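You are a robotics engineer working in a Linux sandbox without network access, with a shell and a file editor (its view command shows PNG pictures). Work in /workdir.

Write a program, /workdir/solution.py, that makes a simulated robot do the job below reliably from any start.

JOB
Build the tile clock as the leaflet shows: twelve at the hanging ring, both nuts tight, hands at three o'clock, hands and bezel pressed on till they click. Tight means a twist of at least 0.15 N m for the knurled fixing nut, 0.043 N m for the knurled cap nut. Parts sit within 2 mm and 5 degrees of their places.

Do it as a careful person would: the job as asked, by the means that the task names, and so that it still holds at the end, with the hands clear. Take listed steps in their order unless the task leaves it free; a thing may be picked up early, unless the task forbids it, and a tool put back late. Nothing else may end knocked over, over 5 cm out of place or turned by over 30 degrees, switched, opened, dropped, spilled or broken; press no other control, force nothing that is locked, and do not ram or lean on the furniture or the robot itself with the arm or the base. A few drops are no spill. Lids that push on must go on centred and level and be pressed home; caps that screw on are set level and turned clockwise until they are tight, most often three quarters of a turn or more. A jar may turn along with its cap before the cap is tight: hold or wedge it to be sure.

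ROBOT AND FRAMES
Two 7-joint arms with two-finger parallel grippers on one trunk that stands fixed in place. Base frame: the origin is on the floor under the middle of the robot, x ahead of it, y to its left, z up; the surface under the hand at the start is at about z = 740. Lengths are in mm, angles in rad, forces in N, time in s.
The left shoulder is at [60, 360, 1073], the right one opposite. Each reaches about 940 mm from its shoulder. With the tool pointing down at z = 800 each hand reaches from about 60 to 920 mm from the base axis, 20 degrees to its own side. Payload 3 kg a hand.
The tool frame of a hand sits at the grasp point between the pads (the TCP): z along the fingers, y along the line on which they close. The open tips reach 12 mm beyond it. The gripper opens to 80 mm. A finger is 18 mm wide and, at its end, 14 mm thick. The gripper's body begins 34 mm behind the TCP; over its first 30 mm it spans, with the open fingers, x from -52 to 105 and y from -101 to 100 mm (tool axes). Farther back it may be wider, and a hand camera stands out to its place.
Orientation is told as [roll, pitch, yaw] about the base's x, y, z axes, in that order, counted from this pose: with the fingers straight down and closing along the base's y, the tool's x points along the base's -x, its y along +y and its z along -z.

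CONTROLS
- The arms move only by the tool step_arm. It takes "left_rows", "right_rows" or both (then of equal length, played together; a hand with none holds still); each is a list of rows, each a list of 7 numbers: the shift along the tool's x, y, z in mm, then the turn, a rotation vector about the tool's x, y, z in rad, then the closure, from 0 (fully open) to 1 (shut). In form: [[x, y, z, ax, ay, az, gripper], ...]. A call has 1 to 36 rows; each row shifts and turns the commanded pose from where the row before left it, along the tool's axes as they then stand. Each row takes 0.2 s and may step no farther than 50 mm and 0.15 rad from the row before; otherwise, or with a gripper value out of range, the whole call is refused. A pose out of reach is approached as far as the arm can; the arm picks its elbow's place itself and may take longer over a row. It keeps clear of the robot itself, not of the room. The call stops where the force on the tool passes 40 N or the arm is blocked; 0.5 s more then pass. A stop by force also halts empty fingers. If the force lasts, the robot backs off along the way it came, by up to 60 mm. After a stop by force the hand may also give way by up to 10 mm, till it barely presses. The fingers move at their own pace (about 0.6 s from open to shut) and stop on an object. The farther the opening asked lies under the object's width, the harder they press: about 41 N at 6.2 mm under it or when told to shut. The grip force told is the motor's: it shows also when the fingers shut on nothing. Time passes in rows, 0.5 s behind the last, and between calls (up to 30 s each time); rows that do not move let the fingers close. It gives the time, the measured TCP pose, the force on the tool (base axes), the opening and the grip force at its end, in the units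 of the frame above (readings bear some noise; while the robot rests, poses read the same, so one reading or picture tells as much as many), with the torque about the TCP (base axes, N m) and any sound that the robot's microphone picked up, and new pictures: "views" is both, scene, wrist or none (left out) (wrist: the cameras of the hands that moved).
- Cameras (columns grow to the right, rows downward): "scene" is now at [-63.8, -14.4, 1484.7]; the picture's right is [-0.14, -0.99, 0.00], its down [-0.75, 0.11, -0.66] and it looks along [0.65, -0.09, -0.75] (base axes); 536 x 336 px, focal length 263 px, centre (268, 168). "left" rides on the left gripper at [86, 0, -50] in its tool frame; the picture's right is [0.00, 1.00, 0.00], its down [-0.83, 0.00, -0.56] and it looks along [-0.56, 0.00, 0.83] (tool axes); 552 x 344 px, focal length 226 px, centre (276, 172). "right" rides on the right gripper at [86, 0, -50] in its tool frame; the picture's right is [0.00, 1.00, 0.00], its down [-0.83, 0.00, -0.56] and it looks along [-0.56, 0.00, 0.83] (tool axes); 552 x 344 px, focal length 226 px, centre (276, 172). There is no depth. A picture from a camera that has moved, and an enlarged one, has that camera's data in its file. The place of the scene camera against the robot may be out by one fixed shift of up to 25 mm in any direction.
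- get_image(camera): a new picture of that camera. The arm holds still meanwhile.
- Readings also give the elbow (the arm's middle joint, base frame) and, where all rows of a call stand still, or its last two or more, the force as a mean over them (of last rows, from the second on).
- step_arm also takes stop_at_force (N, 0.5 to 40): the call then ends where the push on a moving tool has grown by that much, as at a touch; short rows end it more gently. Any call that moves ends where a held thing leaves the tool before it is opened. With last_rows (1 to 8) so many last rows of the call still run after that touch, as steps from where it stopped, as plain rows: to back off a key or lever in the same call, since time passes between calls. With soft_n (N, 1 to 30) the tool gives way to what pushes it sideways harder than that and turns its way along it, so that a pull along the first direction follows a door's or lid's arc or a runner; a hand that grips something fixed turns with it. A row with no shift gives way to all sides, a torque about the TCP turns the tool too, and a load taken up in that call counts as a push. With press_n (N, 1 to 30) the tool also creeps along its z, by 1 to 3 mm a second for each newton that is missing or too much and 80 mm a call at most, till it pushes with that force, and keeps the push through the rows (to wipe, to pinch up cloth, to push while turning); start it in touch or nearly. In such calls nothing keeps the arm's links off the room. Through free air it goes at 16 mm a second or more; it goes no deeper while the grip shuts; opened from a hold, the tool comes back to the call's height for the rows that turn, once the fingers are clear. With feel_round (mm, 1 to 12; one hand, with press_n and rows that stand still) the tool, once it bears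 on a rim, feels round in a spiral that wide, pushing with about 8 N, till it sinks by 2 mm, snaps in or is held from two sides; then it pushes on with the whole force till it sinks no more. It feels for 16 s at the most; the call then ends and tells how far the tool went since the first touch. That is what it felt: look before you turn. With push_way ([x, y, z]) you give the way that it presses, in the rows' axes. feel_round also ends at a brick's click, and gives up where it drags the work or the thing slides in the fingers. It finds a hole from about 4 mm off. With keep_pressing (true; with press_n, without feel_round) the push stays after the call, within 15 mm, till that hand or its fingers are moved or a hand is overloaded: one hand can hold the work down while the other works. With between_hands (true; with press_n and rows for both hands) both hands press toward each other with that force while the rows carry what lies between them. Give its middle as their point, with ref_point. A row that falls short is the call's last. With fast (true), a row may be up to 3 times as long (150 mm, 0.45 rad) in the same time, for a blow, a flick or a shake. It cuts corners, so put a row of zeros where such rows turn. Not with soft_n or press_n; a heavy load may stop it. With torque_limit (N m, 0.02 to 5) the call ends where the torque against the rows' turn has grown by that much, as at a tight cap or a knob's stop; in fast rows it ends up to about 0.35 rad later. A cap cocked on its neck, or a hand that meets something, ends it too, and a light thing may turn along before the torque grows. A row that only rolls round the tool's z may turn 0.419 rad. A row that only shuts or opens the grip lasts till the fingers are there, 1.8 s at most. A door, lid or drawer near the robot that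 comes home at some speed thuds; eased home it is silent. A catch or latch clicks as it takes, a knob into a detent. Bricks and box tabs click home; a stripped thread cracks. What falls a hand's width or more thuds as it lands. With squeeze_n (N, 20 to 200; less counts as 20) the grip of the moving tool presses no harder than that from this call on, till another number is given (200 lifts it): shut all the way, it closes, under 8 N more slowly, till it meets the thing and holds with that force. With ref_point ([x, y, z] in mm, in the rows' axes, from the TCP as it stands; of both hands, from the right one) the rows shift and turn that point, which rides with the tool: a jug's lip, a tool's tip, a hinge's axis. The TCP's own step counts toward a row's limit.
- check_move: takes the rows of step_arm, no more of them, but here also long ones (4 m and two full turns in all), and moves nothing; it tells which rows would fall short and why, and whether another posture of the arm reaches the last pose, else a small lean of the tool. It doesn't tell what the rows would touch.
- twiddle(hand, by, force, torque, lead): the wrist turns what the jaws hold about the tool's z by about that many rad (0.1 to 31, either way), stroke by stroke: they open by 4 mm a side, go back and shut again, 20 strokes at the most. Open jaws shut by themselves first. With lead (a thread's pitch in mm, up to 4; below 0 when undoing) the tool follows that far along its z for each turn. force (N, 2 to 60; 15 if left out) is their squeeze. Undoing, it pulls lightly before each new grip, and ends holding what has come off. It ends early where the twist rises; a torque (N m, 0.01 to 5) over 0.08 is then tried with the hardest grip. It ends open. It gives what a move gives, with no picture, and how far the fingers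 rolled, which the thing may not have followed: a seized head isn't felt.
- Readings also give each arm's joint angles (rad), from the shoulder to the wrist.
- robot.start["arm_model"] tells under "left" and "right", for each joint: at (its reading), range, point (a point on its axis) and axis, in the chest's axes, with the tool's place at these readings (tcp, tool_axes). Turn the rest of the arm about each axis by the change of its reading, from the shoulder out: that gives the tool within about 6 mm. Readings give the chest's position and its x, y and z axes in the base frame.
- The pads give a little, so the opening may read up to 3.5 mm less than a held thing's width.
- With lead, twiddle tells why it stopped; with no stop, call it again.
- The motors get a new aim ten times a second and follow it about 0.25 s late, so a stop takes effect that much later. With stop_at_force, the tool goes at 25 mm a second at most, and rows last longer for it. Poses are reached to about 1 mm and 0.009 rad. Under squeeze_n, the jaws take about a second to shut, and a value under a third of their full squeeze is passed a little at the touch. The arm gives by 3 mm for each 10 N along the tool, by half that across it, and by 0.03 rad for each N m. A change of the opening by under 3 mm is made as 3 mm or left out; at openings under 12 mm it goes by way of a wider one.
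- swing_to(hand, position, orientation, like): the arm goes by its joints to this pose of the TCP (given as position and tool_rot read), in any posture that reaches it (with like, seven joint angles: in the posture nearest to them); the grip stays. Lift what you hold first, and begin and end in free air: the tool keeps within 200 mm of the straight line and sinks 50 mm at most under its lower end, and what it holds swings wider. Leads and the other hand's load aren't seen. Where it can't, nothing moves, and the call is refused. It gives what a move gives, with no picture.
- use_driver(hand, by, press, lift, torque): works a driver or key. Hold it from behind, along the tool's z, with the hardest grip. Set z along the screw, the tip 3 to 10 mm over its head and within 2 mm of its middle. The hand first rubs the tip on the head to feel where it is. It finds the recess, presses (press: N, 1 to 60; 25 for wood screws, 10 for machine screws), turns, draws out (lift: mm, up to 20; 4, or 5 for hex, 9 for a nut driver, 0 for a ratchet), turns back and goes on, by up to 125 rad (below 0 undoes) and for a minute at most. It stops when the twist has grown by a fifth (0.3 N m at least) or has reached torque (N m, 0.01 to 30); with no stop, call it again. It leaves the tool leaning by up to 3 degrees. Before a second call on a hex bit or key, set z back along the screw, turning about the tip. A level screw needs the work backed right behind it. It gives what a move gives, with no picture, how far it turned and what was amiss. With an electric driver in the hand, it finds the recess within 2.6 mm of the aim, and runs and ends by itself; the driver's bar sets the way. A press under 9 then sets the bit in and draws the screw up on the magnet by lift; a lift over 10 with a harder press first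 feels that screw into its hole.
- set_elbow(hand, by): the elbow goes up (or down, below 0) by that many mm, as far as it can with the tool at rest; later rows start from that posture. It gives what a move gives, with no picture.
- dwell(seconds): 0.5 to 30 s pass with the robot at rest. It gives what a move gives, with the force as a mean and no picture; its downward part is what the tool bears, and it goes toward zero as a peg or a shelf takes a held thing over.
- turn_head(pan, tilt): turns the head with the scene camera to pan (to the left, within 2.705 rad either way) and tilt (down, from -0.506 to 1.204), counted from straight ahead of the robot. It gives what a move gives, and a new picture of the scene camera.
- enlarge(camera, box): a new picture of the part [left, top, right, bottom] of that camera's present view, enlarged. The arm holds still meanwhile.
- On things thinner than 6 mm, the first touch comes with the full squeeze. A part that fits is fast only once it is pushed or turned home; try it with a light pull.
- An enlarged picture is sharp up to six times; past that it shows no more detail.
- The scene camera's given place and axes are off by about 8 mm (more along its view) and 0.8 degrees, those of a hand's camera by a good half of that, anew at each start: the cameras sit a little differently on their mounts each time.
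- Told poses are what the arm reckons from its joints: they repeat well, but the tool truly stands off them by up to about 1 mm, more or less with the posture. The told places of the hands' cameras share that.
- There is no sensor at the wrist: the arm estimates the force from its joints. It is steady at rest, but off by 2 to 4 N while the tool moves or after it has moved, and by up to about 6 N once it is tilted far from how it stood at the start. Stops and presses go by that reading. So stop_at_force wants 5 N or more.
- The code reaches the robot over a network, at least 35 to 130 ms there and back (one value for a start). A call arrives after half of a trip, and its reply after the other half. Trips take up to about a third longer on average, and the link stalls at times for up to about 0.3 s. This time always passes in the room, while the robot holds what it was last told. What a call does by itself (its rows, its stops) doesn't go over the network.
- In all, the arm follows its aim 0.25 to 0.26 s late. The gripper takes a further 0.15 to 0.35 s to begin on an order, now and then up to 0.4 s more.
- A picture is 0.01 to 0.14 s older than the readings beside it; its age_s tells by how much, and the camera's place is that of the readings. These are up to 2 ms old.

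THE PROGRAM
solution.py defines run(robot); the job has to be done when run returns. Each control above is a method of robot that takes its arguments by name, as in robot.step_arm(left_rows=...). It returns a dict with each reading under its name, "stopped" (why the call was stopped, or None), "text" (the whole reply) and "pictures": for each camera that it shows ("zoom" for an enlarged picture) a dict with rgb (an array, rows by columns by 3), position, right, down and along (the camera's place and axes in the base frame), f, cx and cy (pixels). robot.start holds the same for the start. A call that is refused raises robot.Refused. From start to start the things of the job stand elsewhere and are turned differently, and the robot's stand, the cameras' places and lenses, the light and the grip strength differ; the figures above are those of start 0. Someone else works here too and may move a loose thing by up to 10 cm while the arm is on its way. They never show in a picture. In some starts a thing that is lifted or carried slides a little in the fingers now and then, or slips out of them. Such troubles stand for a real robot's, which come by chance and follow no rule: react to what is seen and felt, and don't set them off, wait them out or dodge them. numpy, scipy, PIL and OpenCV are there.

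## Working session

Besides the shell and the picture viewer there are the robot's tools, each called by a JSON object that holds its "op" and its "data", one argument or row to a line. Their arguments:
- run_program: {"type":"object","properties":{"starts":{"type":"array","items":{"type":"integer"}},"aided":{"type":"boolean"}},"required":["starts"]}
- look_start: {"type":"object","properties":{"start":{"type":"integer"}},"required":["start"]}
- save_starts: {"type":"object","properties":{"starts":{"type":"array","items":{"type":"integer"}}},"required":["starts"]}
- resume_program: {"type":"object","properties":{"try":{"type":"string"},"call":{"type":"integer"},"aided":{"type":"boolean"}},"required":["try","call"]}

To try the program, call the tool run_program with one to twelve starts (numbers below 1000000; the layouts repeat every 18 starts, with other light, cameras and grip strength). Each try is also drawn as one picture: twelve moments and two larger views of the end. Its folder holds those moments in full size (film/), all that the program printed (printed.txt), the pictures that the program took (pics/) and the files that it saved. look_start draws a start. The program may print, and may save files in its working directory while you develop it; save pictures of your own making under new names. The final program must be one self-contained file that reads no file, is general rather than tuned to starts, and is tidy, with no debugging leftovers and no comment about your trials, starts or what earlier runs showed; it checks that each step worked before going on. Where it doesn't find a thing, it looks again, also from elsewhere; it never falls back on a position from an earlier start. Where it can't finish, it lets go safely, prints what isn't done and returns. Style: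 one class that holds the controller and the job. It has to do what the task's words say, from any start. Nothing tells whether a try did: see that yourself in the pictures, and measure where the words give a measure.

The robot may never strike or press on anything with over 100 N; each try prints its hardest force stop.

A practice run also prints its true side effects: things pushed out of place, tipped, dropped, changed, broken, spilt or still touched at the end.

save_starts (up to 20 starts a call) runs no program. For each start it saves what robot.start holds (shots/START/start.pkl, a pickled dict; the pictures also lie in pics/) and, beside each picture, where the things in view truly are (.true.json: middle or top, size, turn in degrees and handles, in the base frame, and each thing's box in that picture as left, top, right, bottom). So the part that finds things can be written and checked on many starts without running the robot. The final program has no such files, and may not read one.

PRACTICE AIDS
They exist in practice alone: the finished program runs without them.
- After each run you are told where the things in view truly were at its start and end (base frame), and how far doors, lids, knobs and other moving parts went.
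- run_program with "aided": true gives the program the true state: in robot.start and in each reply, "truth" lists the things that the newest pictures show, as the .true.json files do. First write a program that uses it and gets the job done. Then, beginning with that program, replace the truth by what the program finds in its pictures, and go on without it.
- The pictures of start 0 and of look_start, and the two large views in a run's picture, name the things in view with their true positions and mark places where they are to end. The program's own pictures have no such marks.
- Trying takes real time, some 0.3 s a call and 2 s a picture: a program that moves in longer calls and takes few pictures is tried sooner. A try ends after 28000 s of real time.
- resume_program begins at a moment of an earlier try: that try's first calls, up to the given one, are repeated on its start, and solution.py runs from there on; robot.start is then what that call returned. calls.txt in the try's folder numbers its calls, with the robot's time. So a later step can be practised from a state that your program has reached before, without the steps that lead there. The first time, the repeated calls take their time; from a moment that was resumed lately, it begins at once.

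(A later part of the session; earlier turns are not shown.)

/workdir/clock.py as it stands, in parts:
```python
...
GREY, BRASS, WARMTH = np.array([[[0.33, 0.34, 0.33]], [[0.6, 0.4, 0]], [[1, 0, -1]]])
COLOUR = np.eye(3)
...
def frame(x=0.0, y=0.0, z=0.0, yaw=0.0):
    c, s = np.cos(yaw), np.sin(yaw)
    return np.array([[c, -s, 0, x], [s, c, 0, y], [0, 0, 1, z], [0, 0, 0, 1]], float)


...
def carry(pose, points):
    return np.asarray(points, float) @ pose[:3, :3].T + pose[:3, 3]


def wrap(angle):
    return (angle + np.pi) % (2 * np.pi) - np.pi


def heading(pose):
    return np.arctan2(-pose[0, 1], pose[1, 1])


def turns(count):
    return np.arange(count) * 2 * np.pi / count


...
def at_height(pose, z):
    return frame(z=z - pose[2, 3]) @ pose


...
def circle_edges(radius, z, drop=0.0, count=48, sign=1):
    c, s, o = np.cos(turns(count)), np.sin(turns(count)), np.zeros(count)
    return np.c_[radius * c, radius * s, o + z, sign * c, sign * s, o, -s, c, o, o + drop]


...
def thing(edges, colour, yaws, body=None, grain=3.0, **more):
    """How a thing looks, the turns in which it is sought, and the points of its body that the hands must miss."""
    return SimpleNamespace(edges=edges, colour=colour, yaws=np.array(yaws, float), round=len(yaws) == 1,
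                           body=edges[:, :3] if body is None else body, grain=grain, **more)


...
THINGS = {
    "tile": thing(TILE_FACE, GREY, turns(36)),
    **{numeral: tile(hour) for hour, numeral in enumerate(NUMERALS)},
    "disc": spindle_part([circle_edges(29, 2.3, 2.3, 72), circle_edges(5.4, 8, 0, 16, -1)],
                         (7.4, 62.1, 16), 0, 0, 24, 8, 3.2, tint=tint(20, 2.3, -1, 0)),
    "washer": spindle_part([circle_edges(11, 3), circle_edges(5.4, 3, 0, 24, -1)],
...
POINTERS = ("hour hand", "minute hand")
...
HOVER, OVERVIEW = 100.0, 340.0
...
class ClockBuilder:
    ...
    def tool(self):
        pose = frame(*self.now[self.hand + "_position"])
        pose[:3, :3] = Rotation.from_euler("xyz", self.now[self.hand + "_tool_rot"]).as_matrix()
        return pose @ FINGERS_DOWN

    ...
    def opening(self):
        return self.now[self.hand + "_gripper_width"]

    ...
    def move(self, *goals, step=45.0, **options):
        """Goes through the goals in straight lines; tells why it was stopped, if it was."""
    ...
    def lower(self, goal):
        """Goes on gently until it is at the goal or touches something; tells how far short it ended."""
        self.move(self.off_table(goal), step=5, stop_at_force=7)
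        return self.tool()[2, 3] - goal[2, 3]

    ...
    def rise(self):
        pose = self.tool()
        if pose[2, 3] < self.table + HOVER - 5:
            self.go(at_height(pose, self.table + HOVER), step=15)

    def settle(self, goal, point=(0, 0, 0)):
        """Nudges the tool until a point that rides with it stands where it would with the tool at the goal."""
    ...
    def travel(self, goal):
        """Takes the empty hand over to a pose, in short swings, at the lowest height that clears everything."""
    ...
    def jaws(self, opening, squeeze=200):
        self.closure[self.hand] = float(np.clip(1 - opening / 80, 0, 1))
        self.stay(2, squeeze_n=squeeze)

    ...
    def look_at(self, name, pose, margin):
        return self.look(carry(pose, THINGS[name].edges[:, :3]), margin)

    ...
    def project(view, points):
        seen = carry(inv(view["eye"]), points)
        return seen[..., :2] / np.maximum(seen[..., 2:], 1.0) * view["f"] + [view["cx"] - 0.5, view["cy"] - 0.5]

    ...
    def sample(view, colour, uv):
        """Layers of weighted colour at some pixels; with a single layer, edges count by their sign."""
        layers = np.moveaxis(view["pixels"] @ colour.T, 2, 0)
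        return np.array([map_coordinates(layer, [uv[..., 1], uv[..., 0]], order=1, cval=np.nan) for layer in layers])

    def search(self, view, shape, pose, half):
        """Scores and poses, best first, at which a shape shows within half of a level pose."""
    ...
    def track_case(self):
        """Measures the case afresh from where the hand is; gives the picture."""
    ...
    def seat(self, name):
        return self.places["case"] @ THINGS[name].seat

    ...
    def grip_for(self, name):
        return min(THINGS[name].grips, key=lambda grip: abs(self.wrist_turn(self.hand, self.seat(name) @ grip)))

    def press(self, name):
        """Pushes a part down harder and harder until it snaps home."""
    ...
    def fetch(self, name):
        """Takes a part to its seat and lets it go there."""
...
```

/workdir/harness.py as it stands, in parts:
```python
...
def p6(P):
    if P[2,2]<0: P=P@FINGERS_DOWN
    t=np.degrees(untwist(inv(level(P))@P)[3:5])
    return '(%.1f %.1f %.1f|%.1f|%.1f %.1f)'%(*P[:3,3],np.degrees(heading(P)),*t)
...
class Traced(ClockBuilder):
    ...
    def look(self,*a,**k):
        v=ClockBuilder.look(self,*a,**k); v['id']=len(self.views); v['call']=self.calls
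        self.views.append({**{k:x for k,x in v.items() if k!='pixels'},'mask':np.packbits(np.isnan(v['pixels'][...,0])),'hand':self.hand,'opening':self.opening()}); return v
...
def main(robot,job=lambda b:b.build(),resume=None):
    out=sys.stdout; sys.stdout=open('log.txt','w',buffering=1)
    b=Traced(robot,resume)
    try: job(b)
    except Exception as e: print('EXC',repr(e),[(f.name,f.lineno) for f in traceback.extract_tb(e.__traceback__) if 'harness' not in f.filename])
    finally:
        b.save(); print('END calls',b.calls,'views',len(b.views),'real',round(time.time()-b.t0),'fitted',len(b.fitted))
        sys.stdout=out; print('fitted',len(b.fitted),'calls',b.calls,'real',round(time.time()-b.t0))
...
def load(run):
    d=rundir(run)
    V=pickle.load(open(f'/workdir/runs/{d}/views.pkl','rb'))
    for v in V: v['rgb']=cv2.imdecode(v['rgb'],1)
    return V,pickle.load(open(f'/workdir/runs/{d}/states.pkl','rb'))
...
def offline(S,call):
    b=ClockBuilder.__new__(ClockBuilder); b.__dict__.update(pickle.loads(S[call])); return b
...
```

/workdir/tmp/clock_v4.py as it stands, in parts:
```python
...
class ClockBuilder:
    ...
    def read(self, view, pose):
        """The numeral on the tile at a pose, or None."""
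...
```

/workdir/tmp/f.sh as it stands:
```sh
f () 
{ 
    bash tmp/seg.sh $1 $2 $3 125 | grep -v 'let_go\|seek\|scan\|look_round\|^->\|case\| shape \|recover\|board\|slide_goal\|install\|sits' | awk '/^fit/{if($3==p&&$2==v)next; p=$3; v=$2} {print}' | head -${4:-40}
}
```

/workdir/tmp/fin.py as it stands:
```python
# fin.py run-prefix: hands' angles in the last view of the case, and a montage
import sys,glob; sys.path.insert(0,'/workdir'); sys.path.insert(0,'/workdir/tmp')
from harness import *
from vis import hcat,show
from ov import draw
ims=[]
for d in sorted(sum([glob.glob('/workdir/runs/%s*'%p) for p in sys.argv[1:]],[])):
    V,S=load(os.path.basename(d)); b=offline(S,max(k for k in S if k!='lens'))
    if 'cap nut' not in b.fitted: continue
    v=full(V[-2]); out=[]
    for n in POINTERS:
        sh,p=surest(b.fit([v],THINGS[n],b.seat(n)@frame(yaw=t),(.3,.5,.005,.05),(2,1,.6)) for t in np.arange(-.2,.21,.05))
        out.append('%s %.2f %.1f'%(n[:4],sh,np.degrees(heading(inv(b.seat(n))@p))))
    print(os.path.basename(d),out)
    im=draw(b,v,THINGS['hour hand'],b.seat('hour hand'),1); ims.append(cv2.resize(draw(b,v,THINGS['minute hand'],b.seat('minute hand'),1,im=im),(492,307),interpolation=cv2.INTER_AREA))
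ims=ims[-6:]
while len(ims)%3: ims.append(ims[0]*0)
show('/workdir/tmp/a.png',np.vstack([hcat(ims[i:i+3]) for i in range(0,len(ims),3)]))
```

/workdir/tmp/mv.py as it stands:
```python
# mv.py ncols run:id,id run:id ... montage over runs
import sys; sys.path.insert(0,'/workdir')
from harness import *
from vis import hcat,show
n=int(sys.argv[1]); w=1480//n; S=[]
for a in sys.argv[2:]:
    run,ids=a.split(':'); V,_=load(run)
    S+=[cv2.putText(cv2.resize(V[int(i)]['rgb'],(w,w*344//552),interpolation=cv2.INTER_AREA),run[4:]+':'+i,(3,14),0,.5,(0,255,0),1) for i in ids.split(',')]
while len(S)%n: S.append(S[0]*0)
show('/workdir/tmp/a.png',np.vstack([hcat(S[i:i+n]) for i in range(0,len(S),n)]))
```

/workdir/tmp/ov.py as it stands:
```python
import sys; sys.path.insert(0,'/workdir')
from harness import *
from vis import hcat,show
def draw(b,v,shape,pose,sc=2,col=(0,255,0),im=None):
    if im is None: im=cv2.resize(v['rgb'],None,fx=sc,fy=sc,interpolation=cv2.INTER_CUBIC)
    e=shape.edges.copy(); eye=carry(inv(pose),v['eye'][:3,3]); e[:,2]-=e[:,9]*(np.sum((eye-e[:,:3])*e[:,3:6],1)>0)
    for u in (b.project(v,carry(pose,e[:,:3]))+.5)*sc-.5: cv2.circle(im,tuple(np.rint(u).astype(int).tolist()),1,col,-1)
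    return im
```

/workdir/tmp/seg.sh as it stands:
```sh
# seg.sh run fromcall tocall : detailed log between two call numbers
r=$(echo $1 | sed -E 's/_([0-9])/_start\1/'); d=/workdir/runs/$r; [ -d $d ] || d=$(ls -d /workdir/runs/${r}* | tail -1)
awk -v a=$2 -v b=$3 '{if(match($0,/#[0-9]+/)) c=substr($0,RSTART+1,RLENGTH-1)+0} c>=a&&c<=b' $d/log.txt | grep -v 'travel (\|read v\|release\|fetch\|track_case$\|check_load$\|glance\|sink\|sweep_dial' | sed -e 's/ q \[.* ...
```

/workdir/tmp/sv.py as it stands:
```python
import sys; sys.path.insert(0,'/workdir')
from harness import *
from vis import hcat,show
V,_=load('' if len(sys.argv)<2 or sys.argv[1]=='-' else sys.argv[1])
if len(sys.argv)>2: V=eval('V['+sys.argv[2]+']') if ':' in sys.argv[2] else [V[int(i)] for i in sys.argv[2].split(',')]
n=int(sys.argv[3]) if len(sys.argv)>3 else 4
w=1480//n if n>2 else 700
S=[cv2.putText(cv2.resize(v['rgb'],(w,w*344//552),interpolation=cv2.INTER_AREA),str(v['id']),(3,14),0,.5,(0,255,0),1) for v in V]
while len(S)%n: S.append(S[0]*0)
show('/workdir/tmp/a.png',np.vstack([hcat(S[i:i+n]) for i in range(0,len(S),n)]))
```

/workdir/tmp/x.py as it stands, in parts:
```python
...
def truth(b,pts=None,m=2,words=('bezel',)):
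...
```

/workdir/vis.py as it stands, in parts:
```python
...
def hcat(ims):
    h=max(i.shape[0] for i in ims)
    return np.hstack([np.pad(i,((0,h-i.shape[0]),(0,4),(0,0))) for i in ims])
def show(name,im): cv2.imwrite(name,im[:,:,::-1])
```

View /workdir/tmp/a.png

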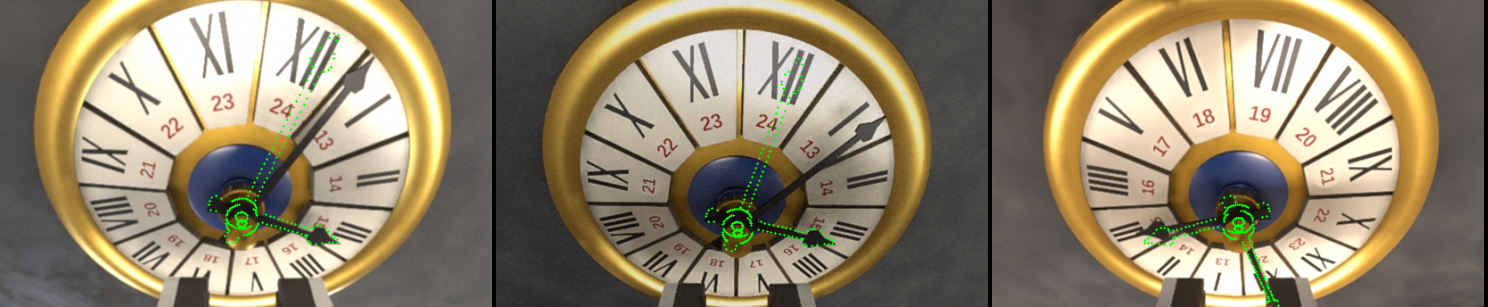

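```bash
cd /workdir; bash tmp/seg.sh 051_19 955 996 150 | grep -v 'let_go\|seek\|scan\|look_round\|^->\|case\| shape \|recover\|board\|slide_goal\|install\|identify\|recognise\|minute' | tail -52
```

```text
fit [v246] hour hand 0.23 (630.4 -167.4 803.6|-97.8|0.0 -0.3)
fit [v246] hour hand 0.25 (630.8 -167.5 801.9|-68.6|-0.2 0.1)
held (0.1 -0.2 -13.1|-179.8|-0.3 -0.0) w 14.00 30.10
lower (629.3 -167.8 815.8|96.5|-0.3 -0.0) -> -1.54
settle (629.4 -168.1 815.7|96.6|-0.4 -0.1) err [ 0.08 -0.3  -0.14]
#974 stop (629.7 -167.8 802.1|96.6|-0.4 -0.1) F [-2.0, -0.2, 0.4] w 14.00 | None 
lower (629.4 -168.1 795.3|96.6|-0.4 -0.1) -> 6.76
#975 stop (629.6 -167.8 802.0|96.6|-0.4 -0.1) F [-1.5, -0.7, -0.2] w 14.00 | None 
lower (629.7 -167.8 795.3|96.6|-0.4 -0.1) -> 6.66
fit [v247] hour hand 0.77 (629.9 -167.5 788.9|-83.2|0.2 0.2)
fit [v247] hour hand 0.44 (629.9 -167.5 788.8|-91.2|0.2 0.2)
fit [v247] hour hand 0.38 (629.9 -167.6 788.8|-75.1|0.2 0.1)
fit [v247] hour hand 0.39 (629.8 -167.6 788.9|-97.8|0.1 0.3)
fit [v247] hour hand 0.44 (629.9 -167.7 788.9|-68.1|0.1 0.2)
fit [v247] hour hand 0.50 (629.7 -167.4 785.0|-82.7|0.2 -0.2)
fit [v247] hour hand 0.27 (629.9 -167.6 785.1|-91.8|0.3 0.1)
fit [v247] hour hand 0.37 (629.8 -167.6 785.1|-75.7|0.2 0.1)
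fit [v247] hour hand 0.32 (629.8 -167.8 785.0|-97.1|0.1 0.4)
fit [v247] hour hand 0.36 (629.8 -167.8 785.1|-67.2|0.2 0.2)
fit [v247] hour hand 0.51 (629.7 -167.4 784.9|-82.7|0.2 -0.2)
fit [v247] hour hand 0.25 (629.8 -167.6 785.0|-90.2|0.2 0.2)
fit [v247] hour hand 0.31 (629.8 -167.6 784.7|-74.9|0.2 0.1)
fit [v247] hour hand 0.31 (629.8 -167.9 784.8|-97.3|0.2 0.5)
fit [v247] hour hand 0.36 (629.8 -167.8 785.1|-67.2|0.2 0.2)
held (0.3 -0.2 -13.1|-179.8|-0.3 0.1) w 14.00 30.20
#977 step_arm {'press_n': 8, 'feel_round': 2} (629.2 -167.1 797.0|95.8|-0.0 0.2) F [-2.9, -2.4, 0.8] w 13.70 | row 4 (right hand): it sank and bears a
#978 t1534 r1999 R confirm hour hand 1
#978 t1534 r1999 R measure hour hand 0.40
fit [v249] hour hand 0.49 (629.1 -168.0 785.5|-83.3|0.0 0.1)
fit [v249] hour hand 0.48 (629.1 -168.2 785.7|-83.3|0.0 0.1)
fit [v249] hour hand 0.30 (629.1 -168.1 789.7|-82.7|0.1 -0.0)
fit [v249] hour hand 0.31 (629.1 -168.3 791.9|-83.5|0.1 0.1)
fit [v249] hour hand 0.32 (629.8 -168.1 794.3|-84.3|-0.1 -0.1)
fit [v249] hour hand 0.21 (629.6 -168.1 799.7|-83.9|-0.1 -0.1)
sits hour hand True (-0.1 -0.4 1.5|-0.1|0.0 0.1)
#981 t1535 r2001 R press hour hand
lower (629.5 -168.1 820.0|96.8|0.0 0.0) -> -0.37
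settle (629.9 -167.8 819.7|96.9|-0.2 -0.0) err [ 0.41  0.34 -0.27]
lower (629.5 -168.1 801.0|96.8|0.0 0.0) -> 1.93
#989 step_arm {'press_n': 12} (629.8 -168.4 802.7|96.4|0.0 -0.2) F [-3.3, -2.8, 12.0] w 7.40 | None | heard None 
#990 step_arm {'press_n': 18} (629.9 -168.4 802.6|96.4|0.0 -0.2) F [-5.9, -3.9, 18.3] w 7.40 | None | heard None 
#991 step_arm {'press_n': 24} (630.1 -168.2 801.7|96.4|0.0 -0.2) F [-6.8, -4.6, 22.5] w 7.80 | None | heard snap 
#992 t1550 r2025 R confirm hour hand 0
#992 t1550 r2025 R measure hour hand 0.40
fit [v251] hour hand 0.62 (629.5 -167.9 783.4|-83.1|0.1 -0.0)
fit [v251] hour hand 0.54 (629.5 -168.0 784.1|-83.2|0.1 0.1)
fit [v251] hour hand 0.32 (629.6 -168.0 790.2|-83.4|-0.0 0.3)
fit [v251] hour hand 0.29 (629.8 -167.9 792.8|-84.4|-0.0 0.0)
fit [v251] hour hand 0.30 (630.0 -167.8 796.1|-84.2|-0.1 0.2)
fit [v251] hour hand 0.25 (629.8 -167.9 800.3|-83.3|-0.0 0.2)
sits hour hand True (-0.1 -0.3 -0.5|0.2|0.1 -0.0)
plan 3.51 left (0.0 0.0 12.7|-0.0|0.0 0.0)
```

```bash
cd /workdir; cat > tmp/k.py <<'E'
import sys,glob,re; sys.path.insert(0,'/workdir'); sys.path.insert(0,'/workdir/tmp')
from harness import *
M=[]
for d in sorted(glob.glob('runs/046*')+glob.glob('runs/051*')):
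    L=open(d+'/log.txt').read(); hits=re.findall(r'#(\d+) t\d+ r\d+ . measure (hour hand|minute hand)',L)
    if not hits: continue
    V,S=load(os.path.basename(d))
    for c,n in hits:
        vs=[v for v in V if v['call']>int(c)][:2]
        M.append((os.path.basename(d),n,int(c),S[vs[1]['call']-1],vs))
pickle.dump(M,open('tmp/pointers.pkl','wb')); print(len(M))
E
python3 tmp/k.py; cat > tmp/k2.py <<'E'
import sys; sys.path.insert(0,'/workdir')
from harness import *
for run,n,c,st,vs in pickle.load(open('tmp/pointers.pkl','rb')):
    b=offline({0:st},0); w,z=map(full,vs); seat=b.seat(n); part=THINGS[n]; t=time.time()
    out=[]
    e=part.edges[part.edges[:,0]>12]
    for shape in (thing(e,COLOUR,turns(360),grain=.8),thing(e*[1,1,1,-1,-1,-1,1,1,1,1],GREY,turns(360),grain=.8)):
      for lift in (0,4):
        r=b.search(w,shape,frame(z=lift)@seat,0)
        out.append('%.2f %4.0f'%(r[0][0],np.degrees(heading(inv(seat)@r[0][1]))) if r else '   -     ')
    print(run[:3],run[9:].ljust(2),n[:4],str(c).ljust(4),' | '.join(out),'%.1fs'%(time.time()-t))
E
python3 tmp/k2.py
```

```text
57
046 10 hour 736  0.57   -1 | 0.29  -23 | 0.58   -1 | 0.35   21 2.9s
046 10 hour 751  0.49   -1 | 0.29  -23 | 0.52   -1 | 0.35 -176 2.8s
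046 10 minu 773  0.41    0 | 0.41    0 | 0.42    0 | 0.42    0 4.6s
046 10 minu 784  0.40    0 | 0.39    0 | 0.51    0 | 0.48    0 4.6s
046 11 hour 578  0.55   -0 | 0.31   21 | 0.65   -0 | 0.47   -1 2.8s
046 11 hour 592  0.27   19 | 0.28   21 | 0.36    0 | 0.29   20 2.8s
046 11 minu 644  0.44   -0 | 0.39   -0 | 0.48   -0 | 0.42   -2 4.4s
046 11 minu 654  0.28  -91 | 0.27 -103 | 0.30 -100 | 0.23 -168 4.3s
046 13 hour 708  0.57   -0 | 0.29   -0 | 0.67   -0 | 0.44   -0 2.6s
046 13 hour 723  0.35   -1 | 0.31  -21 | 0.48   -0 | 0.34  -21 2.7s
046 13 minu 781  0.47   -2 | 0.44   -2 | 0.59   -1 | 0.54   -1 4.6s
046 13 minu 796  0.48    2 | 0.41    2 | 0.43    2 | 0.38    2 4.6s
046 14 hour 852  0.59   -0 | 0.29   -1 | 0.66   -0 | 0.40   -0 2.6s
046 14 hour 866  0.41   -0 | 0.28  -21 | 0.47   -0 | 0.30  -21 2.8s
046 14 minu 908  0.42  -29 | 0.39  -31 | 0.50  -30 | 0.49  -30 4.5s
046 14 minu 921  0.25  -89 | 0.26 -103 | 0.29  -29 | 0.26  -33 4.3s
046 7  hour 635  0.56   -1 | 0.33   -1 | 0.63   -0 | 0.46   -0 2.7s
046 7  hour 648  0.42    0 | 0.31   -1 | 0.50    0 | 0.31   -3 2.6s
046 7  minu 707  0.43   -0 | 0.37   -0 | 0.45    1 | 0.42    1 4.4s
046 7  minu 725  0.41   -0 | 0.41   -3 | 0.48   -1 | 0.58   -3 4.5s
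046 7  minu 736  0.40    1 | 0.33    1 | 0.48    1 | 0.42    1 4.4s
046 8  hour 633  0.51   -0 | 0.33   -1 | 0.64   -0 | 0.48   -1 2.8s
046 8  hour 648  0.35   -1 | 0.23  -23 | 0.45   -0 | 0.30   -2 2.7s
046 8  minu 685  0.32   13 | 0.28   12 | 0.47   13 | 0.42   12 4.5s
046 8  minu 699  0.28  -87 | 0.26 -103 | 0.31  169 | 0.28  170 4.5s
046 9  hour 791  0.51   -1 | 0.35   -1 | 0.52   -1 | 0.38   -0 2.8s
046 9  hour 806  0.38   -0 | 0.26   -0 | 0.39   -1 | 0.32 -176 2.7s
046 9  minu 850  0.40   -2 | 0.36   -3 | 0.48   -2 | 0.45   -2 4.6s
046 9  minu 870  0.42   -2 | 0.43   -4 | 0.50   -2 | 0.62   -4 4.6s
046 9  minu 882  0.36   -3 | 0.33   -3 | 0.47   -2 | 0.39   -1 4.1s
051 19 hour 978  0.53   -8 | 0.55   -7 | 0.58   -8 | 0.59   -7 2.7s
051 19 hour 992  0.53   -7 | 0.54   -7 | 0.55   -7 | 0.58   -7 2.7s
051 19 minu 1060 0.49    0 | 0.44    0 | 0.55    0 | 0.49    0 4.3s
051 19 minu 1071 0.46   -0 | 0.41   -0 | 0.59   -0 | 0.51   -0 4.4s
051 22 hour 1004 0.55   -1 | 0.30  -23 | 0.64   -0 | 0.40   -1 2.7s
051 22 hour 1016 0.41   -0 | 0.29  -23 | 0.55   -0 | 0.29   98 2.8s
051 22 minu 1182 0.40    0 | 0.39    0 | 0.53    0 | 0.50    0 4.5s
051 22 minu 1194 0.33   -1 | 0.29 -103 | 0.46   -0 | 0.39   -0 4.3s
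051 23 hour 1063 0.45    1 | 0.54    1 | 0.58    1 | 0.64    1 2.8s
051 23 hour 1075 0.46    1 | 0.51    1 | 0.61    1 | 0.64    1 2.8s
051 23 minu 1176 0.45    1 | 0.43   -0 | 0.48    1 | 0.46    1 4.4s
051 23 minu 1188 0.47    2 | 0.37    2 | 0.50    2 | 0.44    2 4.3s
051 30 hour 1063 0.61   -1 | 0.25  -20 | 0.58   -0 | 0.40  -21 2.7s
051 30 hour 1076 0.40   -1 | 0.28  -21 | 0.43   -0 | 0.35  -21 2.7s
051 30 minu 1230 0.40   -1 | 0.38   -1 | 0.49   -1 | 0.46   -1 4.5s
051 33 hour 1550 0.56    0 | 0.31   -1 | 0.69    0 | 0.45    0 2.9s
051 33 hour 1565 0.33   -1 | 0.27  -23 | 0.42   -1 | 0.31  -23 2.8s
051 33 minu 1648 0.38   -2 | 0.37   -2 | 0.48    0 | 0.45   -1 4.5s
051 33 minu 1659 0.33    3 | 0.30    0 | 0.42    1 | 0.35    1 4.5s
051 34 hour 1101 0.53   -0 | 0.28    1 | 0.68   -0 | 0.46   -0 2.8s
051 34 hour 1117 0.31   -0 | 0.31  -23 | 0.46   -0 | 0.35   -0 2.7s
051 34 minu 1220 0.44   -0 | 0.39   -2 | 0.54   -0 | 0.47   -0 4.5s
051 34 minu 1231 0.45    0 | 0.39    0 | 0.56    0 | 0.49    0 4.7s
051 35 hour 1001 0.55    0 | 0.25    0 | 0.60    0 | 0.38    0 2.9s
051 35 hour 1014 0.38   -0 | 0.25  -23 | 0.40   -0 | 0.31  -21 2.9s
051 35 minu 1104 0.43   -2 | 0.38   -2 | 0.49   -2 | 0.47   -2 4.6s
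051 35 minu 1115 0.40   -0 | 0.34   -0 | 0.45    1 | 0.37    1 4.5s
```

```bash
cd /workdir; cat > tmp/k.py <<'E'
import sys; sys.path.insert(0,'/workdir')
from harness import *
from vis import hcat,show
M=[m for m in pickle.load(open('tmp/pointers.pkl','rb')) if (m[0][9:],m[2]) in (('11',654),('8',685),('8',699),('34',1117))]
show('tmp/a.png',np.vstack([hcat([cv2.resize(m[4][k]['rgb'],(370,230),interpolation=cv2.INTER_AREA) for m in M]) for k in (0,1)]))
E
python3 tmp/k.py; bash tmp/seg.sh 046_8 663 700 170 | grep -v 'fit \|case\|identify'
```

```text
#663 t1014 r1768 L offer (-0.0 0.0 25.0|0.0|0.0 0.0)
#663 t1014 r1768 L convey (631.9 -57.5 801.4|0.9|-0.3 0.2)
held (0.5 -0.2 -14.2|-2.8|0.3 0.4) w 13.80 29.10
lower (631.6 -57.9 816.1|4.1|-0.4 -0.4) -> 1.13
settle (631.9 -57.8 815.5|3.8|-0.6 -0.2) err [ 0.3   0.1  -0.57]
#669 stop (632.1 -58.1 814.2|3.8|-0.6 -0.2) F [-1.0, -0.1, 0.8] w 13.80 | None 
lower (631.9 -57.8 800.6|3.8|-0.6 -0.2) -> 13.63
#670 stop (632.1 -58.0 813.3|3.8|-0.6 -0.2) F [1.4, 0.6, -0.1] w 13.40 | None 
lower (632.1 -58.1 800.6|3.8|-0.6 -0.2) -> 12.73
#671 stop (632.4 -58.1 814.1|3.8|-0.6 -0.2) F [1.7, 0.2, 1.4] w 13.10 | None 
lower (632.1 -58.0 800.6|3.8|-0.6 -0.2) -> 13.53
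held (0.5 -0.2 -12.3|-18.2|0.3 0.4) w 13.10 28.60
#673 step_arm {'press_n': 8, 'feel_round': 2} (631.9 -57.4 809.2|3.0|-0.7 0.0) F [1.9, -1.0, 1.9] w 13.10 | row 4 (left hand): it sank and bears again, or is held from tw
#673 t1034 r1821 L convey (631.6 -58.1 800.7|19.5|-0.4 -0.3)
held (0.5 -0.1 -14.9|-18.7|0.2 0.5) w 13.10 29.00
lower (631.6 -57.8 816.7|20.2|-0.4 -0.4) -> 0.01
settle (631.9 -58.0 816.7|20.3|-0.5 -0.6) err [ 0.35 -0.16  0.01]
#681 stop (631.6 -57.9 808.7|20.3|-0.5 -0.6) F [2.6, 1.6, 1.5] w 13.10 | None 
lower (631.9 -58.0 801.2|20.3|-0.5 -0.6) -> 7.52
#682 stop (631.6 -57.9 808.7|20.3|-0.5 -0.6) F [2.6, 1.9, 1.3] w 13.10 | None 
lower (631.6 -57.9 801.2|20.3|-0.5 -0.6) -> 7.52
held (0.5 -0.2 -15.0|-26.7|0.2 0.6) w 13.10 29.00
#684 step_arm {'press_n': 8, 'feel_round': 3} (631.8 -57.6 804.1|20.3|-0.8 -0.8) F [0.5, -0.5, 2.9] w 13.10 | row 4 (left hand): it sank and bears again, or is held from 
#685 t1050 r1864 L confirm minute hand 1
#685 t1050 r1864 L measure minute hand
-> True
sits minute hand True (-0.2 0.2 1.2|-0.3|0.1 -0.1)
#688 t1051 r1868 L press minute hand
lower (632.6 -57.9 819.4|1.4|0.0 0.0) -> 0.45
settle (632.4 -58.5 819.8|1.4|-0.2 -0.1) err [-0.24 -0.56  0.35]
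#696 stop (632.8 -57.5 807.8|1.4|0.3 0.3) F [1.3, 0.6, 1.4] w 8.00 | None 
lower (632.6 -57.9 805.4|1.4|0.0 0.0) -> 2.35
#697 step_arm {'press_n': 12} (633.0 -57.7 807.5|1.4|0.2 0.2) F [-0.8, 3.3, 11.5] w 8.00 | None | heard None 
#698 step_arm {'press_n': 18} (633.2 -57.8 806.7|1.4|0.2 0.1) F [-3.7, 4.3, 16.6] w 8.00 | None | heard snap 
#699 t1065 r1891 L confirm minute hand 0
#699 t1065 r1891 L measure minute hand
-> True
sits minute hand True (0.3 -0.2 1.0|-2.7|0.0 0.2)
```

View /workdir/tmp/a.png

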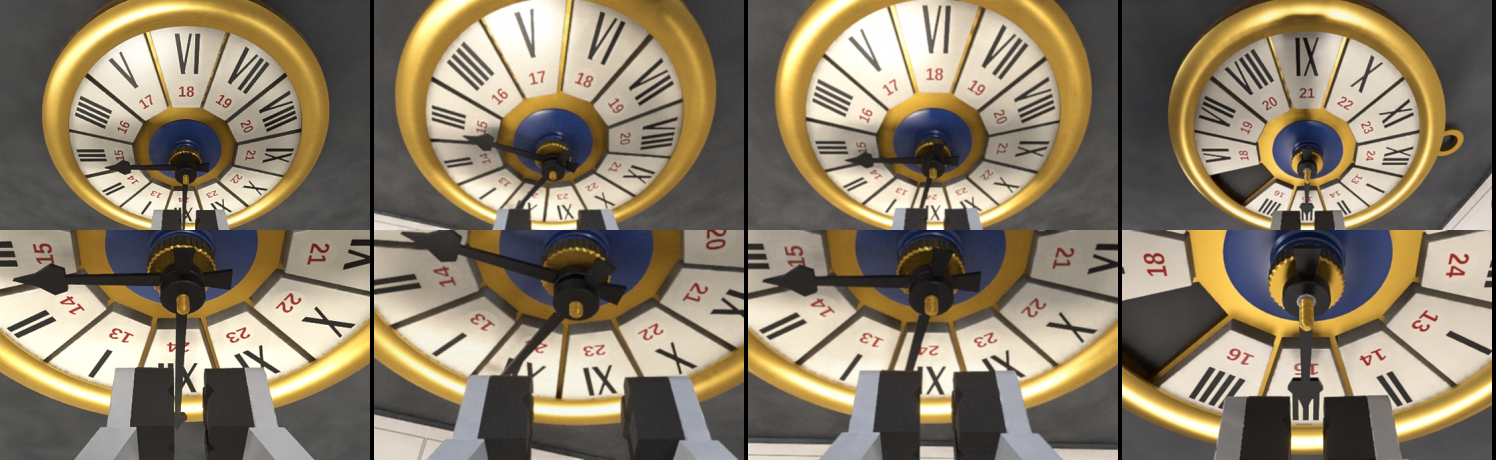

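```bash
cd /workdir; cat > tmp/k.py <<'E'
import sys,glob,re; sys.path.insert(0,'/workdir'); sys.path.insert(0,'/workdir/tmp')
from harness import *
M=pickle.load(open('tmp/pointers.pkl','rb'))[:57]
for d in sorted(glob.glob('runs/046*')+glob.glob('runs/051*')):
    L=open(d+'/log.txt').read(); hits=re.findall(r'#(\d+) t\d+ r\d+ . measure cap nut',L)
    if not hits: continue
    V,S=load(os.path.basename(d))
    for c in hits[-1:]:
        vs=[v for v in V if v['call']>int(c)][:2]
        M+=[(os.path.basename(d),n,-int(c),S[vs[1]['call']-1],vs) for n in POINTERS]
pickle.dump(M,open('tmp/pointers.pkl','wb')); print(len(M))
E
python3 tmp/k.py; cat > tmp/k2.py <<'E'
import sys; sys.path.insert(0,'/workdir')
from harness import *
def pointing(b,view,name,seat):
    e=THINGS[name].edges; e=e[np.abs(e[:,0])>12]
    yaws=wrap(turns(360))
    poses=np.array([seat@frame(z=lift,yaw=yaw) for yaw in yaws for lift in (0,2,4)])
    inside,outside=(b.sample(view,GREY,b.project(view,np.array([carry(p,e[:,:3]+k*e[:,3:6]) for p in poses])))[0] for k in (-.8,2))
    s=np.nan_to_num(np.clip((outside-inside)/(outside+inside+1),-.1,.25)).mean(1)*4
    s=s.reshape(360,3).max(1); k=s.argmax(); other=s[np.abs(wrap(yaws-yaws[k]))>.08]
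    return np.degrees(yaws[k]),s[k],other.max()
o=[]
for run,n,c,st,vs in pickle.load(open('tmp/pointers.pkl','rb')):
    b=offline({0:st},0); w,z=map(full,vs); seat=b.seat(n)
    o.append('%s %-2s %s %5d %4.0f %.2f %.2f'%(run[:3],run[9:],n[:4],c,*pointing(b,w,n,seat)))
for i in range(0,len(o),3): print(' | '.join(o[i:i+3]))
E
time python3 tmp/k2.py
```

```text
81
046 10 hour   736    0 0.64 0.42 | 046 10 hour   751   -1 0.58 0.48 | 046 10 minu   773    1 0.45 0.38
046 10 minu   784    1 0.47 0.43 | 046 11 hour   578   -1 0.64 0.40 | 046 11 hour   592   95 0.40 0.37
046 11 minu   644   -1 0.60 0.39 | 046 11 minu   654 -100 0.39 0.37 | 046 13 hour   708    0 0.66 0.34
046 13 hour   723    0 0.45 0.36 | 046 13 minu   781   -1 0.66 0.33 | 046 13 minu   796    2 0.51 0.38
046 14 hour   852    0 0.62 0.41 | 046 14 hour   866   -1 0.46 0.39 | 046 14 minu   908  -30 0.62 0.44
046 14 minu   921  127 0.33 0.33 | 046 7  hour   635    0 0.64 0.39 | 046 7  hour   648    0 0.47 0.37
046 7  minu   707    0 0.53 0.40 | 046 7  minu   725   -2 0.67 0.52 | 046 7  minu   736   -1 0.45 0.37
046 8  hour   633   -1 0.63 0.39 | 046 8  hour   648   -1 0.42 0.39 | 046 8  minu   685   13 0.45 0.34
046 8  minu   699  169 0.39 0.34 | 046 9  hour   791   -1 0.63 0.42 | 046 9  hour   806   97 0.40 0.40
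046 9  minu   850   -2 0.59 0.38 | 046 9  minu   870   -3 0.64 0.38 | 046 9  minu   882   -1 0.47 0.33
051 19 hour   978   -7 0.73 0.42 | 051 19 hour   992   -7 0.77 0.41 | 051 19 minu  1060    1 0.61 0.34
051 19 minu  1071   -1 0.43 0.35 | 051 22 hour  1004    0 0.66 0.43 | 051 22 hour  1016   -1 0.53 0.42
051 22 minu  1182    0 0.63 0.39 | 051 22 minu  1194    0 0.49 0.39 | 051 23 hour  1063    1 0.75 0.34
051 23 hour  1075    1 0.74 0.33 | 051 23 minu  1176    1 0.54 0.39 | 051 23 minu  1188    1 0.47 0.40
051 30 hour  1063    0 0.57 0.43 | 051 30 hour  1076    0 0.45 0.41 | 051 30 minu  1230   -1 0.57 0.37
051 33 hour  1550    0 0.64 0.42 | 051 33 hour  1565   -1 0.42 0.41 | 051 33 minu  1648   -1 0.61 0.35
051 33 minu  1659    1 0.49 0.34 | 051 34 hour  1101    0 0.65 0.36 | 051 34 hour  1117   -1 0.44 0.38
051 34 minu  1220   -1 0.62 0.36 | 051 34 minu  1231   -1 0.46 0.39 | 051 35 hour  1001    0 0.60 0.40
051 35 hour  1014   96 0.38 0.37 | 051 35 minu  1104   -1 0.64 0.41 | 051 35 minu  1115    2 0.45 0.39
046 10 hour  -843   -1 0.97 0.56 | 046 10 minu  -843    0 0.72 0.40 | 046 11 hour  -718    0 0.90 0.53
046 11 minu  -718    0 0.61 0.55 | 046 13 hour  -857   -2 0.94 0.63 | 046 13 minu  -857    0 0.50 0.49
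046 14 hour  -981    0 0.96 0.60 | 046 14 minu  -981  -29 0.91 0.51 | 046 7  hour  -793    0 0.94 0.51
046 7  minu  -793    1 0.72 0.39 | 046 8  hour  -763   -1 0.96 0.60 | 046 8  minu  -763  -11 0.81 0.44
046 9  hour  -943   -1 0.93 0.52 | 046 9  minu  -943   -1 0.77 0.36 | 051 19 hour -1213   -7 0.91 0.63
051 19 minu -1213  -15 0.40 0.33 | 051 23 hour -1304    1 0.91 0.54 | 051 23 minu -1304    1 0.65 0.51
051 33 hour -1753    0 0.94 0.49 | 051 33 minu -1753    2 0.64 0.41 | 051 34 hour -1354    0 0.97 0.56
051 34 minu -1354    1 0.63 0.38 | 051 35 hour -1223    0 0.93 0.50 | 051 35 minu -1223    1 0.69 0.42
real	0m4.168s
user	0m4.182s
sys	0m0.188s
```

```bash
cd /workdir; head -c 900 tmp/x.py; grep -n "^98[0-3]\b\|^ *98[0-3][ :.]" runs/051_start19/calls.txt | cut -c1-150
```

```text
from harness import *
def truth(b,pts=None,m=2,words=('bezel',)):
    got={}
    class P:
        def __getattr__(s,n):
            def f(**k):
                r=getattr(R,n)(**k); got['r']=r; return r
            return f
    R=b.robot; b.robot=P()
    try: b.look(pts,m)
    finally: b.robot=R
    T=got['r'].get('truth',[])
    print('truth n',len(T),[{k:v for k,v in t.items() if k not in('box','size')} for t in T if any(w in t['name'] for w in words)])
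def truth2(b,words=('bezel',),pan=-1.75,tilt=0.7):
    r=b.act('turn_head',pan=pan,tilt=tilt); T=r.get('truth',[])
    print('truth n',len(T),[{k:v for k,v in t.items() if k not in('box','size','name')} for t in T if any(w in t['name'] for w in words)])
980:980 1534.8 s enlarge
981:981 1534.9 s enlarge
982:982 1536.5 s step_arm
983:983 1537.7 s swing_to
```

```bash
cd /workdir; cat > tmp/x2.py <<'E'
from harness import *
from x import truth
def pics(b,name,label):
    b.rise(); b.jaws(80); b.track_case(); seat=b.seat(name)
    b.look(carry(seat,circle_edges(THINGS[name].edges[:,0].max(),0)[:,:3]),3); b.look_at(name,seat,12)
    print('PICS',label,len(b.views)-3,'case %.1f'%np.degrees(heading(b.places['case'])),end=' ')
    truth(b,carry(seat,[[20,0,0]]),2,('hand',))
def hubturn(b,name,a,c,z,sq=20):
    part,seat=THINGS[name],b.seat(name); grip=b.grip_for(name)
    s=seat@frame(z=z+.8,yaw=np.radians(a))@grip; g=seat@frame(z=z+.8,yaw=np.radians(c))@grip
    b.jaws(25); b.travel(at_height(s,b.table+HOVER)); b.lower(s); b.settle(s); b.jaws(0,sq)
    t0=np.array(b.now[b.hand+'_ft_torque']); b.move(g,step=5); print('hub',b.opening(),b.now[b.hand+'_grasp_force'],np.array(b.now[b.hand+'_ft_torque'])-t0,p6(b.tool())); b.jaws(25)
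def sweep(b,name,r,w):
    seat=b.seat(name); t=seat@frame(r,0,-3)@frame(z=-.7)@b.grip_for(name)
    b.jaws(50); b.travel(at_height(t,b.table+HOVER)); b.lower(t); b.settle(t); b.jaws(w,20)
    print('sweep',b.opening(),b.now[b.hand+'_grasp_force'],b.now[b.hand+'_contact_force']); b.jaws(20)
def job(b):
    n='hour hand'
    pics(b,n,'as left'); hubturn(b,n,-7,25,1); pics(b,n,'hub to 25'); hubturn(b,n,25,0,1); pics(b,n,'hub to 0')
    hubturn(b,n,0,-20,1); pics(b,n,'hub to -20'); sweep(b,n,27,5); pics(b,n,'swept')
    b.press(n); pics(b,n,'pressed'); hubturn(b,n,0,10,0); pics(b,n,'fast hub to 10')
    b.fitted[n]=THINGS[n].seat; del b.places[n]; n='minute hand'; b.snapped=False
    b.fetch(n); pics(b,n,'m as left'); hubturn(b,n,0,25,1); pics(b,n,'m hub to 25'); hubturn(b,n,25,-15,1); pics(b,n,'m hub to -15')
    sweep(b,n,50,4); pics(b,n,'m swept'); b.press(n); pics(b,n,'m pressed'); hubturn(b,n,0,10,0); pics(b,n,'m fast hub to 10')
E
cat > solution.py <<'E'
import sys; sys.path.insert(0,'/workdir'); sys.path.insert(0,'/workdir/tmp')
from harness import *
from x2 import job
def run(robot): main(robot,job,resume=('051_19',981))
E
python3 -c "import solution"
```

```text
(no output)
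```

{"op": "resume_program", "data": {
  "try": "051_start19",
  "call": 981,
  "aided": true
}}

```text
start 19: the program ran to its end; ended at 1711 s after 152 calls; force stops 0; side effects: none; picture: runs/052_start19/film.png
truly, at the start (base frame, mm): round walnut clock case middle [646.0, -73.0, 770.0], turned -83.0 degrees; hour one tile middle [466.0, -128.0, 745.0], turned -72.0 degrees; hour two tile middle [447.0, -288.0, 745.0], turned -82.0 degrees; hour three tile middle [634.0, 131.0, 745.0], turned -96.0 degrees; hour four tile middle [650.0, -244.0, 745.0], turned -111.0 degrees; hour five tile middle [774.0, -377.0, 745.0], turned 84.0 degrees; hour six tile middle [723.0, 102.0, 745.0], turned -56.0 degrees; hour seven tile middle [741.0, -245.0, 745.0], turned -84.0 degrees; hour eight tile middle [781.0, 213.0, 745.0], turned -91.0 degrees; hour nine tile middle [643.0, -359.0, 745.0], turned 162.0 degrees; hour ten tile middle [462.0, 197.0, 745.0], turned -158.0 degrees; hour eleven tile middle [448.0, 40.0, 745.0], turned -88.0 degrees; hour twelve tile middle [595.0, 216.0, 745.0], turned -12.0 degrees; blue centre disc middle [513.0, 378.0, 760.0], turned -79.0 degrees; thick steel washer middle [517.0, 315.0, 758.0], turned -79.0 degrees; knurled fixing nut middle [564.0, 325.0, 757.0], turned -79.0 degrees
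truly, at the end (base frame, mm): round walnut clock case middle [645.0, -166.0, 770.0], turned -83.0 degrees; hour one tile middle [688.0, -194.0, 765.0], turned -114.0 degrees; hour two tile middle [668.0, -220.0, 765.0], turned -143.0 degrees; hour three tile middle [636.0, -232.0, 765.0], turned -173.0 degrees; hour four tile middle [604.0, -228.0, 765.0], turned 157.0 degrees; hour five tile middle [577.0, -207.0, 765.0], turned 128.0 degrees; hour six tile middle [565.0, -176.0, 765.0], turned 97.0 degrees; hour seven tile middle [570.0, -142.0, 765.0], turned 67.0 degrees; hour eight tile middle [590.0, -117.0, 765.0], turned 37.0 degrees; hour nine tile middle [621.0, -104.0, 765.0], turned 7.0 degrees; hour ten tile middle [654.0, -109.0, 765.0], turned -23.0 degrees; hour eleven tile middle [681.0, -129.0, 765.0], turned -53.0 degrees; hour twelve tile middle [693.0, -161.0, 765.0], turned -83.0 degrees; blue centre disc middle [629.0, -168.0, 768.0], turned -116.0 degrees; thick steel washer middle [629.0, -168.0, 773.0], turned -125.0 degrees; knurled fixing nut middle [629.0, -168.0, 778.0], turned -168.0 degrees
fitted 17 calls 1133 real 129
```

```bash
cd /workdir; grep 'PICS\|^hub\|^sweep\|snap\|EXC\|!!' runs/052_start19/log.txt | cut -c1-260; python3 tmp/sv.py 052_19 1::4 5
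```

```text
PICS as left 0 case 6.8 truth n 16 []
hub 14.0 15.7 [ 0.04 -0.21 -0.09] (629.2 -167.9 798.1|121.7|0.1 0.5)
PICS hub to 25 4 case 6.8 truth n 16 []
hub 14.0 16.7 [ 0.02 -0.29  0.1 ] (629.2 -168.2 799.0|96.9|-0.1 0.1)
PICS hub to 0 8 case 6.8 truth n 16 []
hub 14.0 16.6 [-0.22 -0.23  0.01] (629.3 -168.6 799.2|76.9|0.4 -0.1)
PICS hub to -20 12 case 6.8 truth n 16 []
sweep 4.3 0.4 [-1.9, -0.1, -0.5]
PICS swept 16 case 6.9 truth n 16 []
 #1045 step_arm {'press_n': 18} (629.9 -167.9 801.9|96.9|0.2 -0.1) F [-9.1, -5.6, 18.4] w 9.40 | None | heard snap 
PICS pressed 20 case 6.8 truth n 16 []
hub 14.0 15.3 [-0.25  0.13 -0.08] (629.2 -167.6 797.5|106.8|0.1 -0.4)
PICS fast hub to 10 24 case 6.8 truth n 16 []
PICS m as left 32 case 7.0 truth n 16 []
hub 14.0 16.5 [0.28 0.17 0.04] (628.9 -168.4 803.6|-148.1|0.0 0.0)
PICS m hub to 25 36 case 6.9 truth n 16 []
hub 14.0 16.3 [-0.03 -0.08  0.02] (628.7 -168.5 804.0|172.0|-0.2 -0.1)
PICS m hub to -15 40 case 6.9 truth n 16 []
sweep 4.3 0.1 [2.7, -0.2, 1.2]
EXC RuntimeError('the arm fell short') [('job', 24), ('pics', 4), ('rise', 418), ('go', 396)]
```

```bash
cd /workdir; tail -8 runs/052_start19/log.txt | cut -c1-300; tail -4 runs/052_start19/calls.txt;  python3 tmp/sv.py 052_19 2,6,10,14,18,22,26,34,38,42,25,33 4
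```

```text
 fit [v40] shape 0.98 (628.9 -168.2 763.7|6.9|0.0 0.0) d (0.1 0.2 -0.4|0.0|0.0 0.0)
PICS m hub to -15 40 case 6.9 truth n 16 []
travel (677.0 -161.2 841.0|-173.2|0.1 0.3) err [-1.56  0.98  0.85] q [ 0.69  1.39  0.06  0.39 -0.06  1.35 -2.31]
lower (678.6 -162.2 797.7|-173.1|0.0 0.0) -> 14.50
settle (676.0 -161.3 805.1|-173.2|0.7 0.2) err [-2.56  0.88  7.4 ] q [ 0.69  1.42  0.04  0.43 -0.04  1.28 -2.32]
sweep 4.3 0.1 [2.7, -0.2, 1.2]
EXC RuntimeError('the arm fell short') [('job', 24), ('pics', 4), ('rise', 418), ('go', 396)]
END calls 1133 views 44 real 129 fitted 17
1130 1704.5 s step_arm
1131 1708.4 s step_arm
1132 1710.0 s step_arm
1133 1710.8 s step_arm
```

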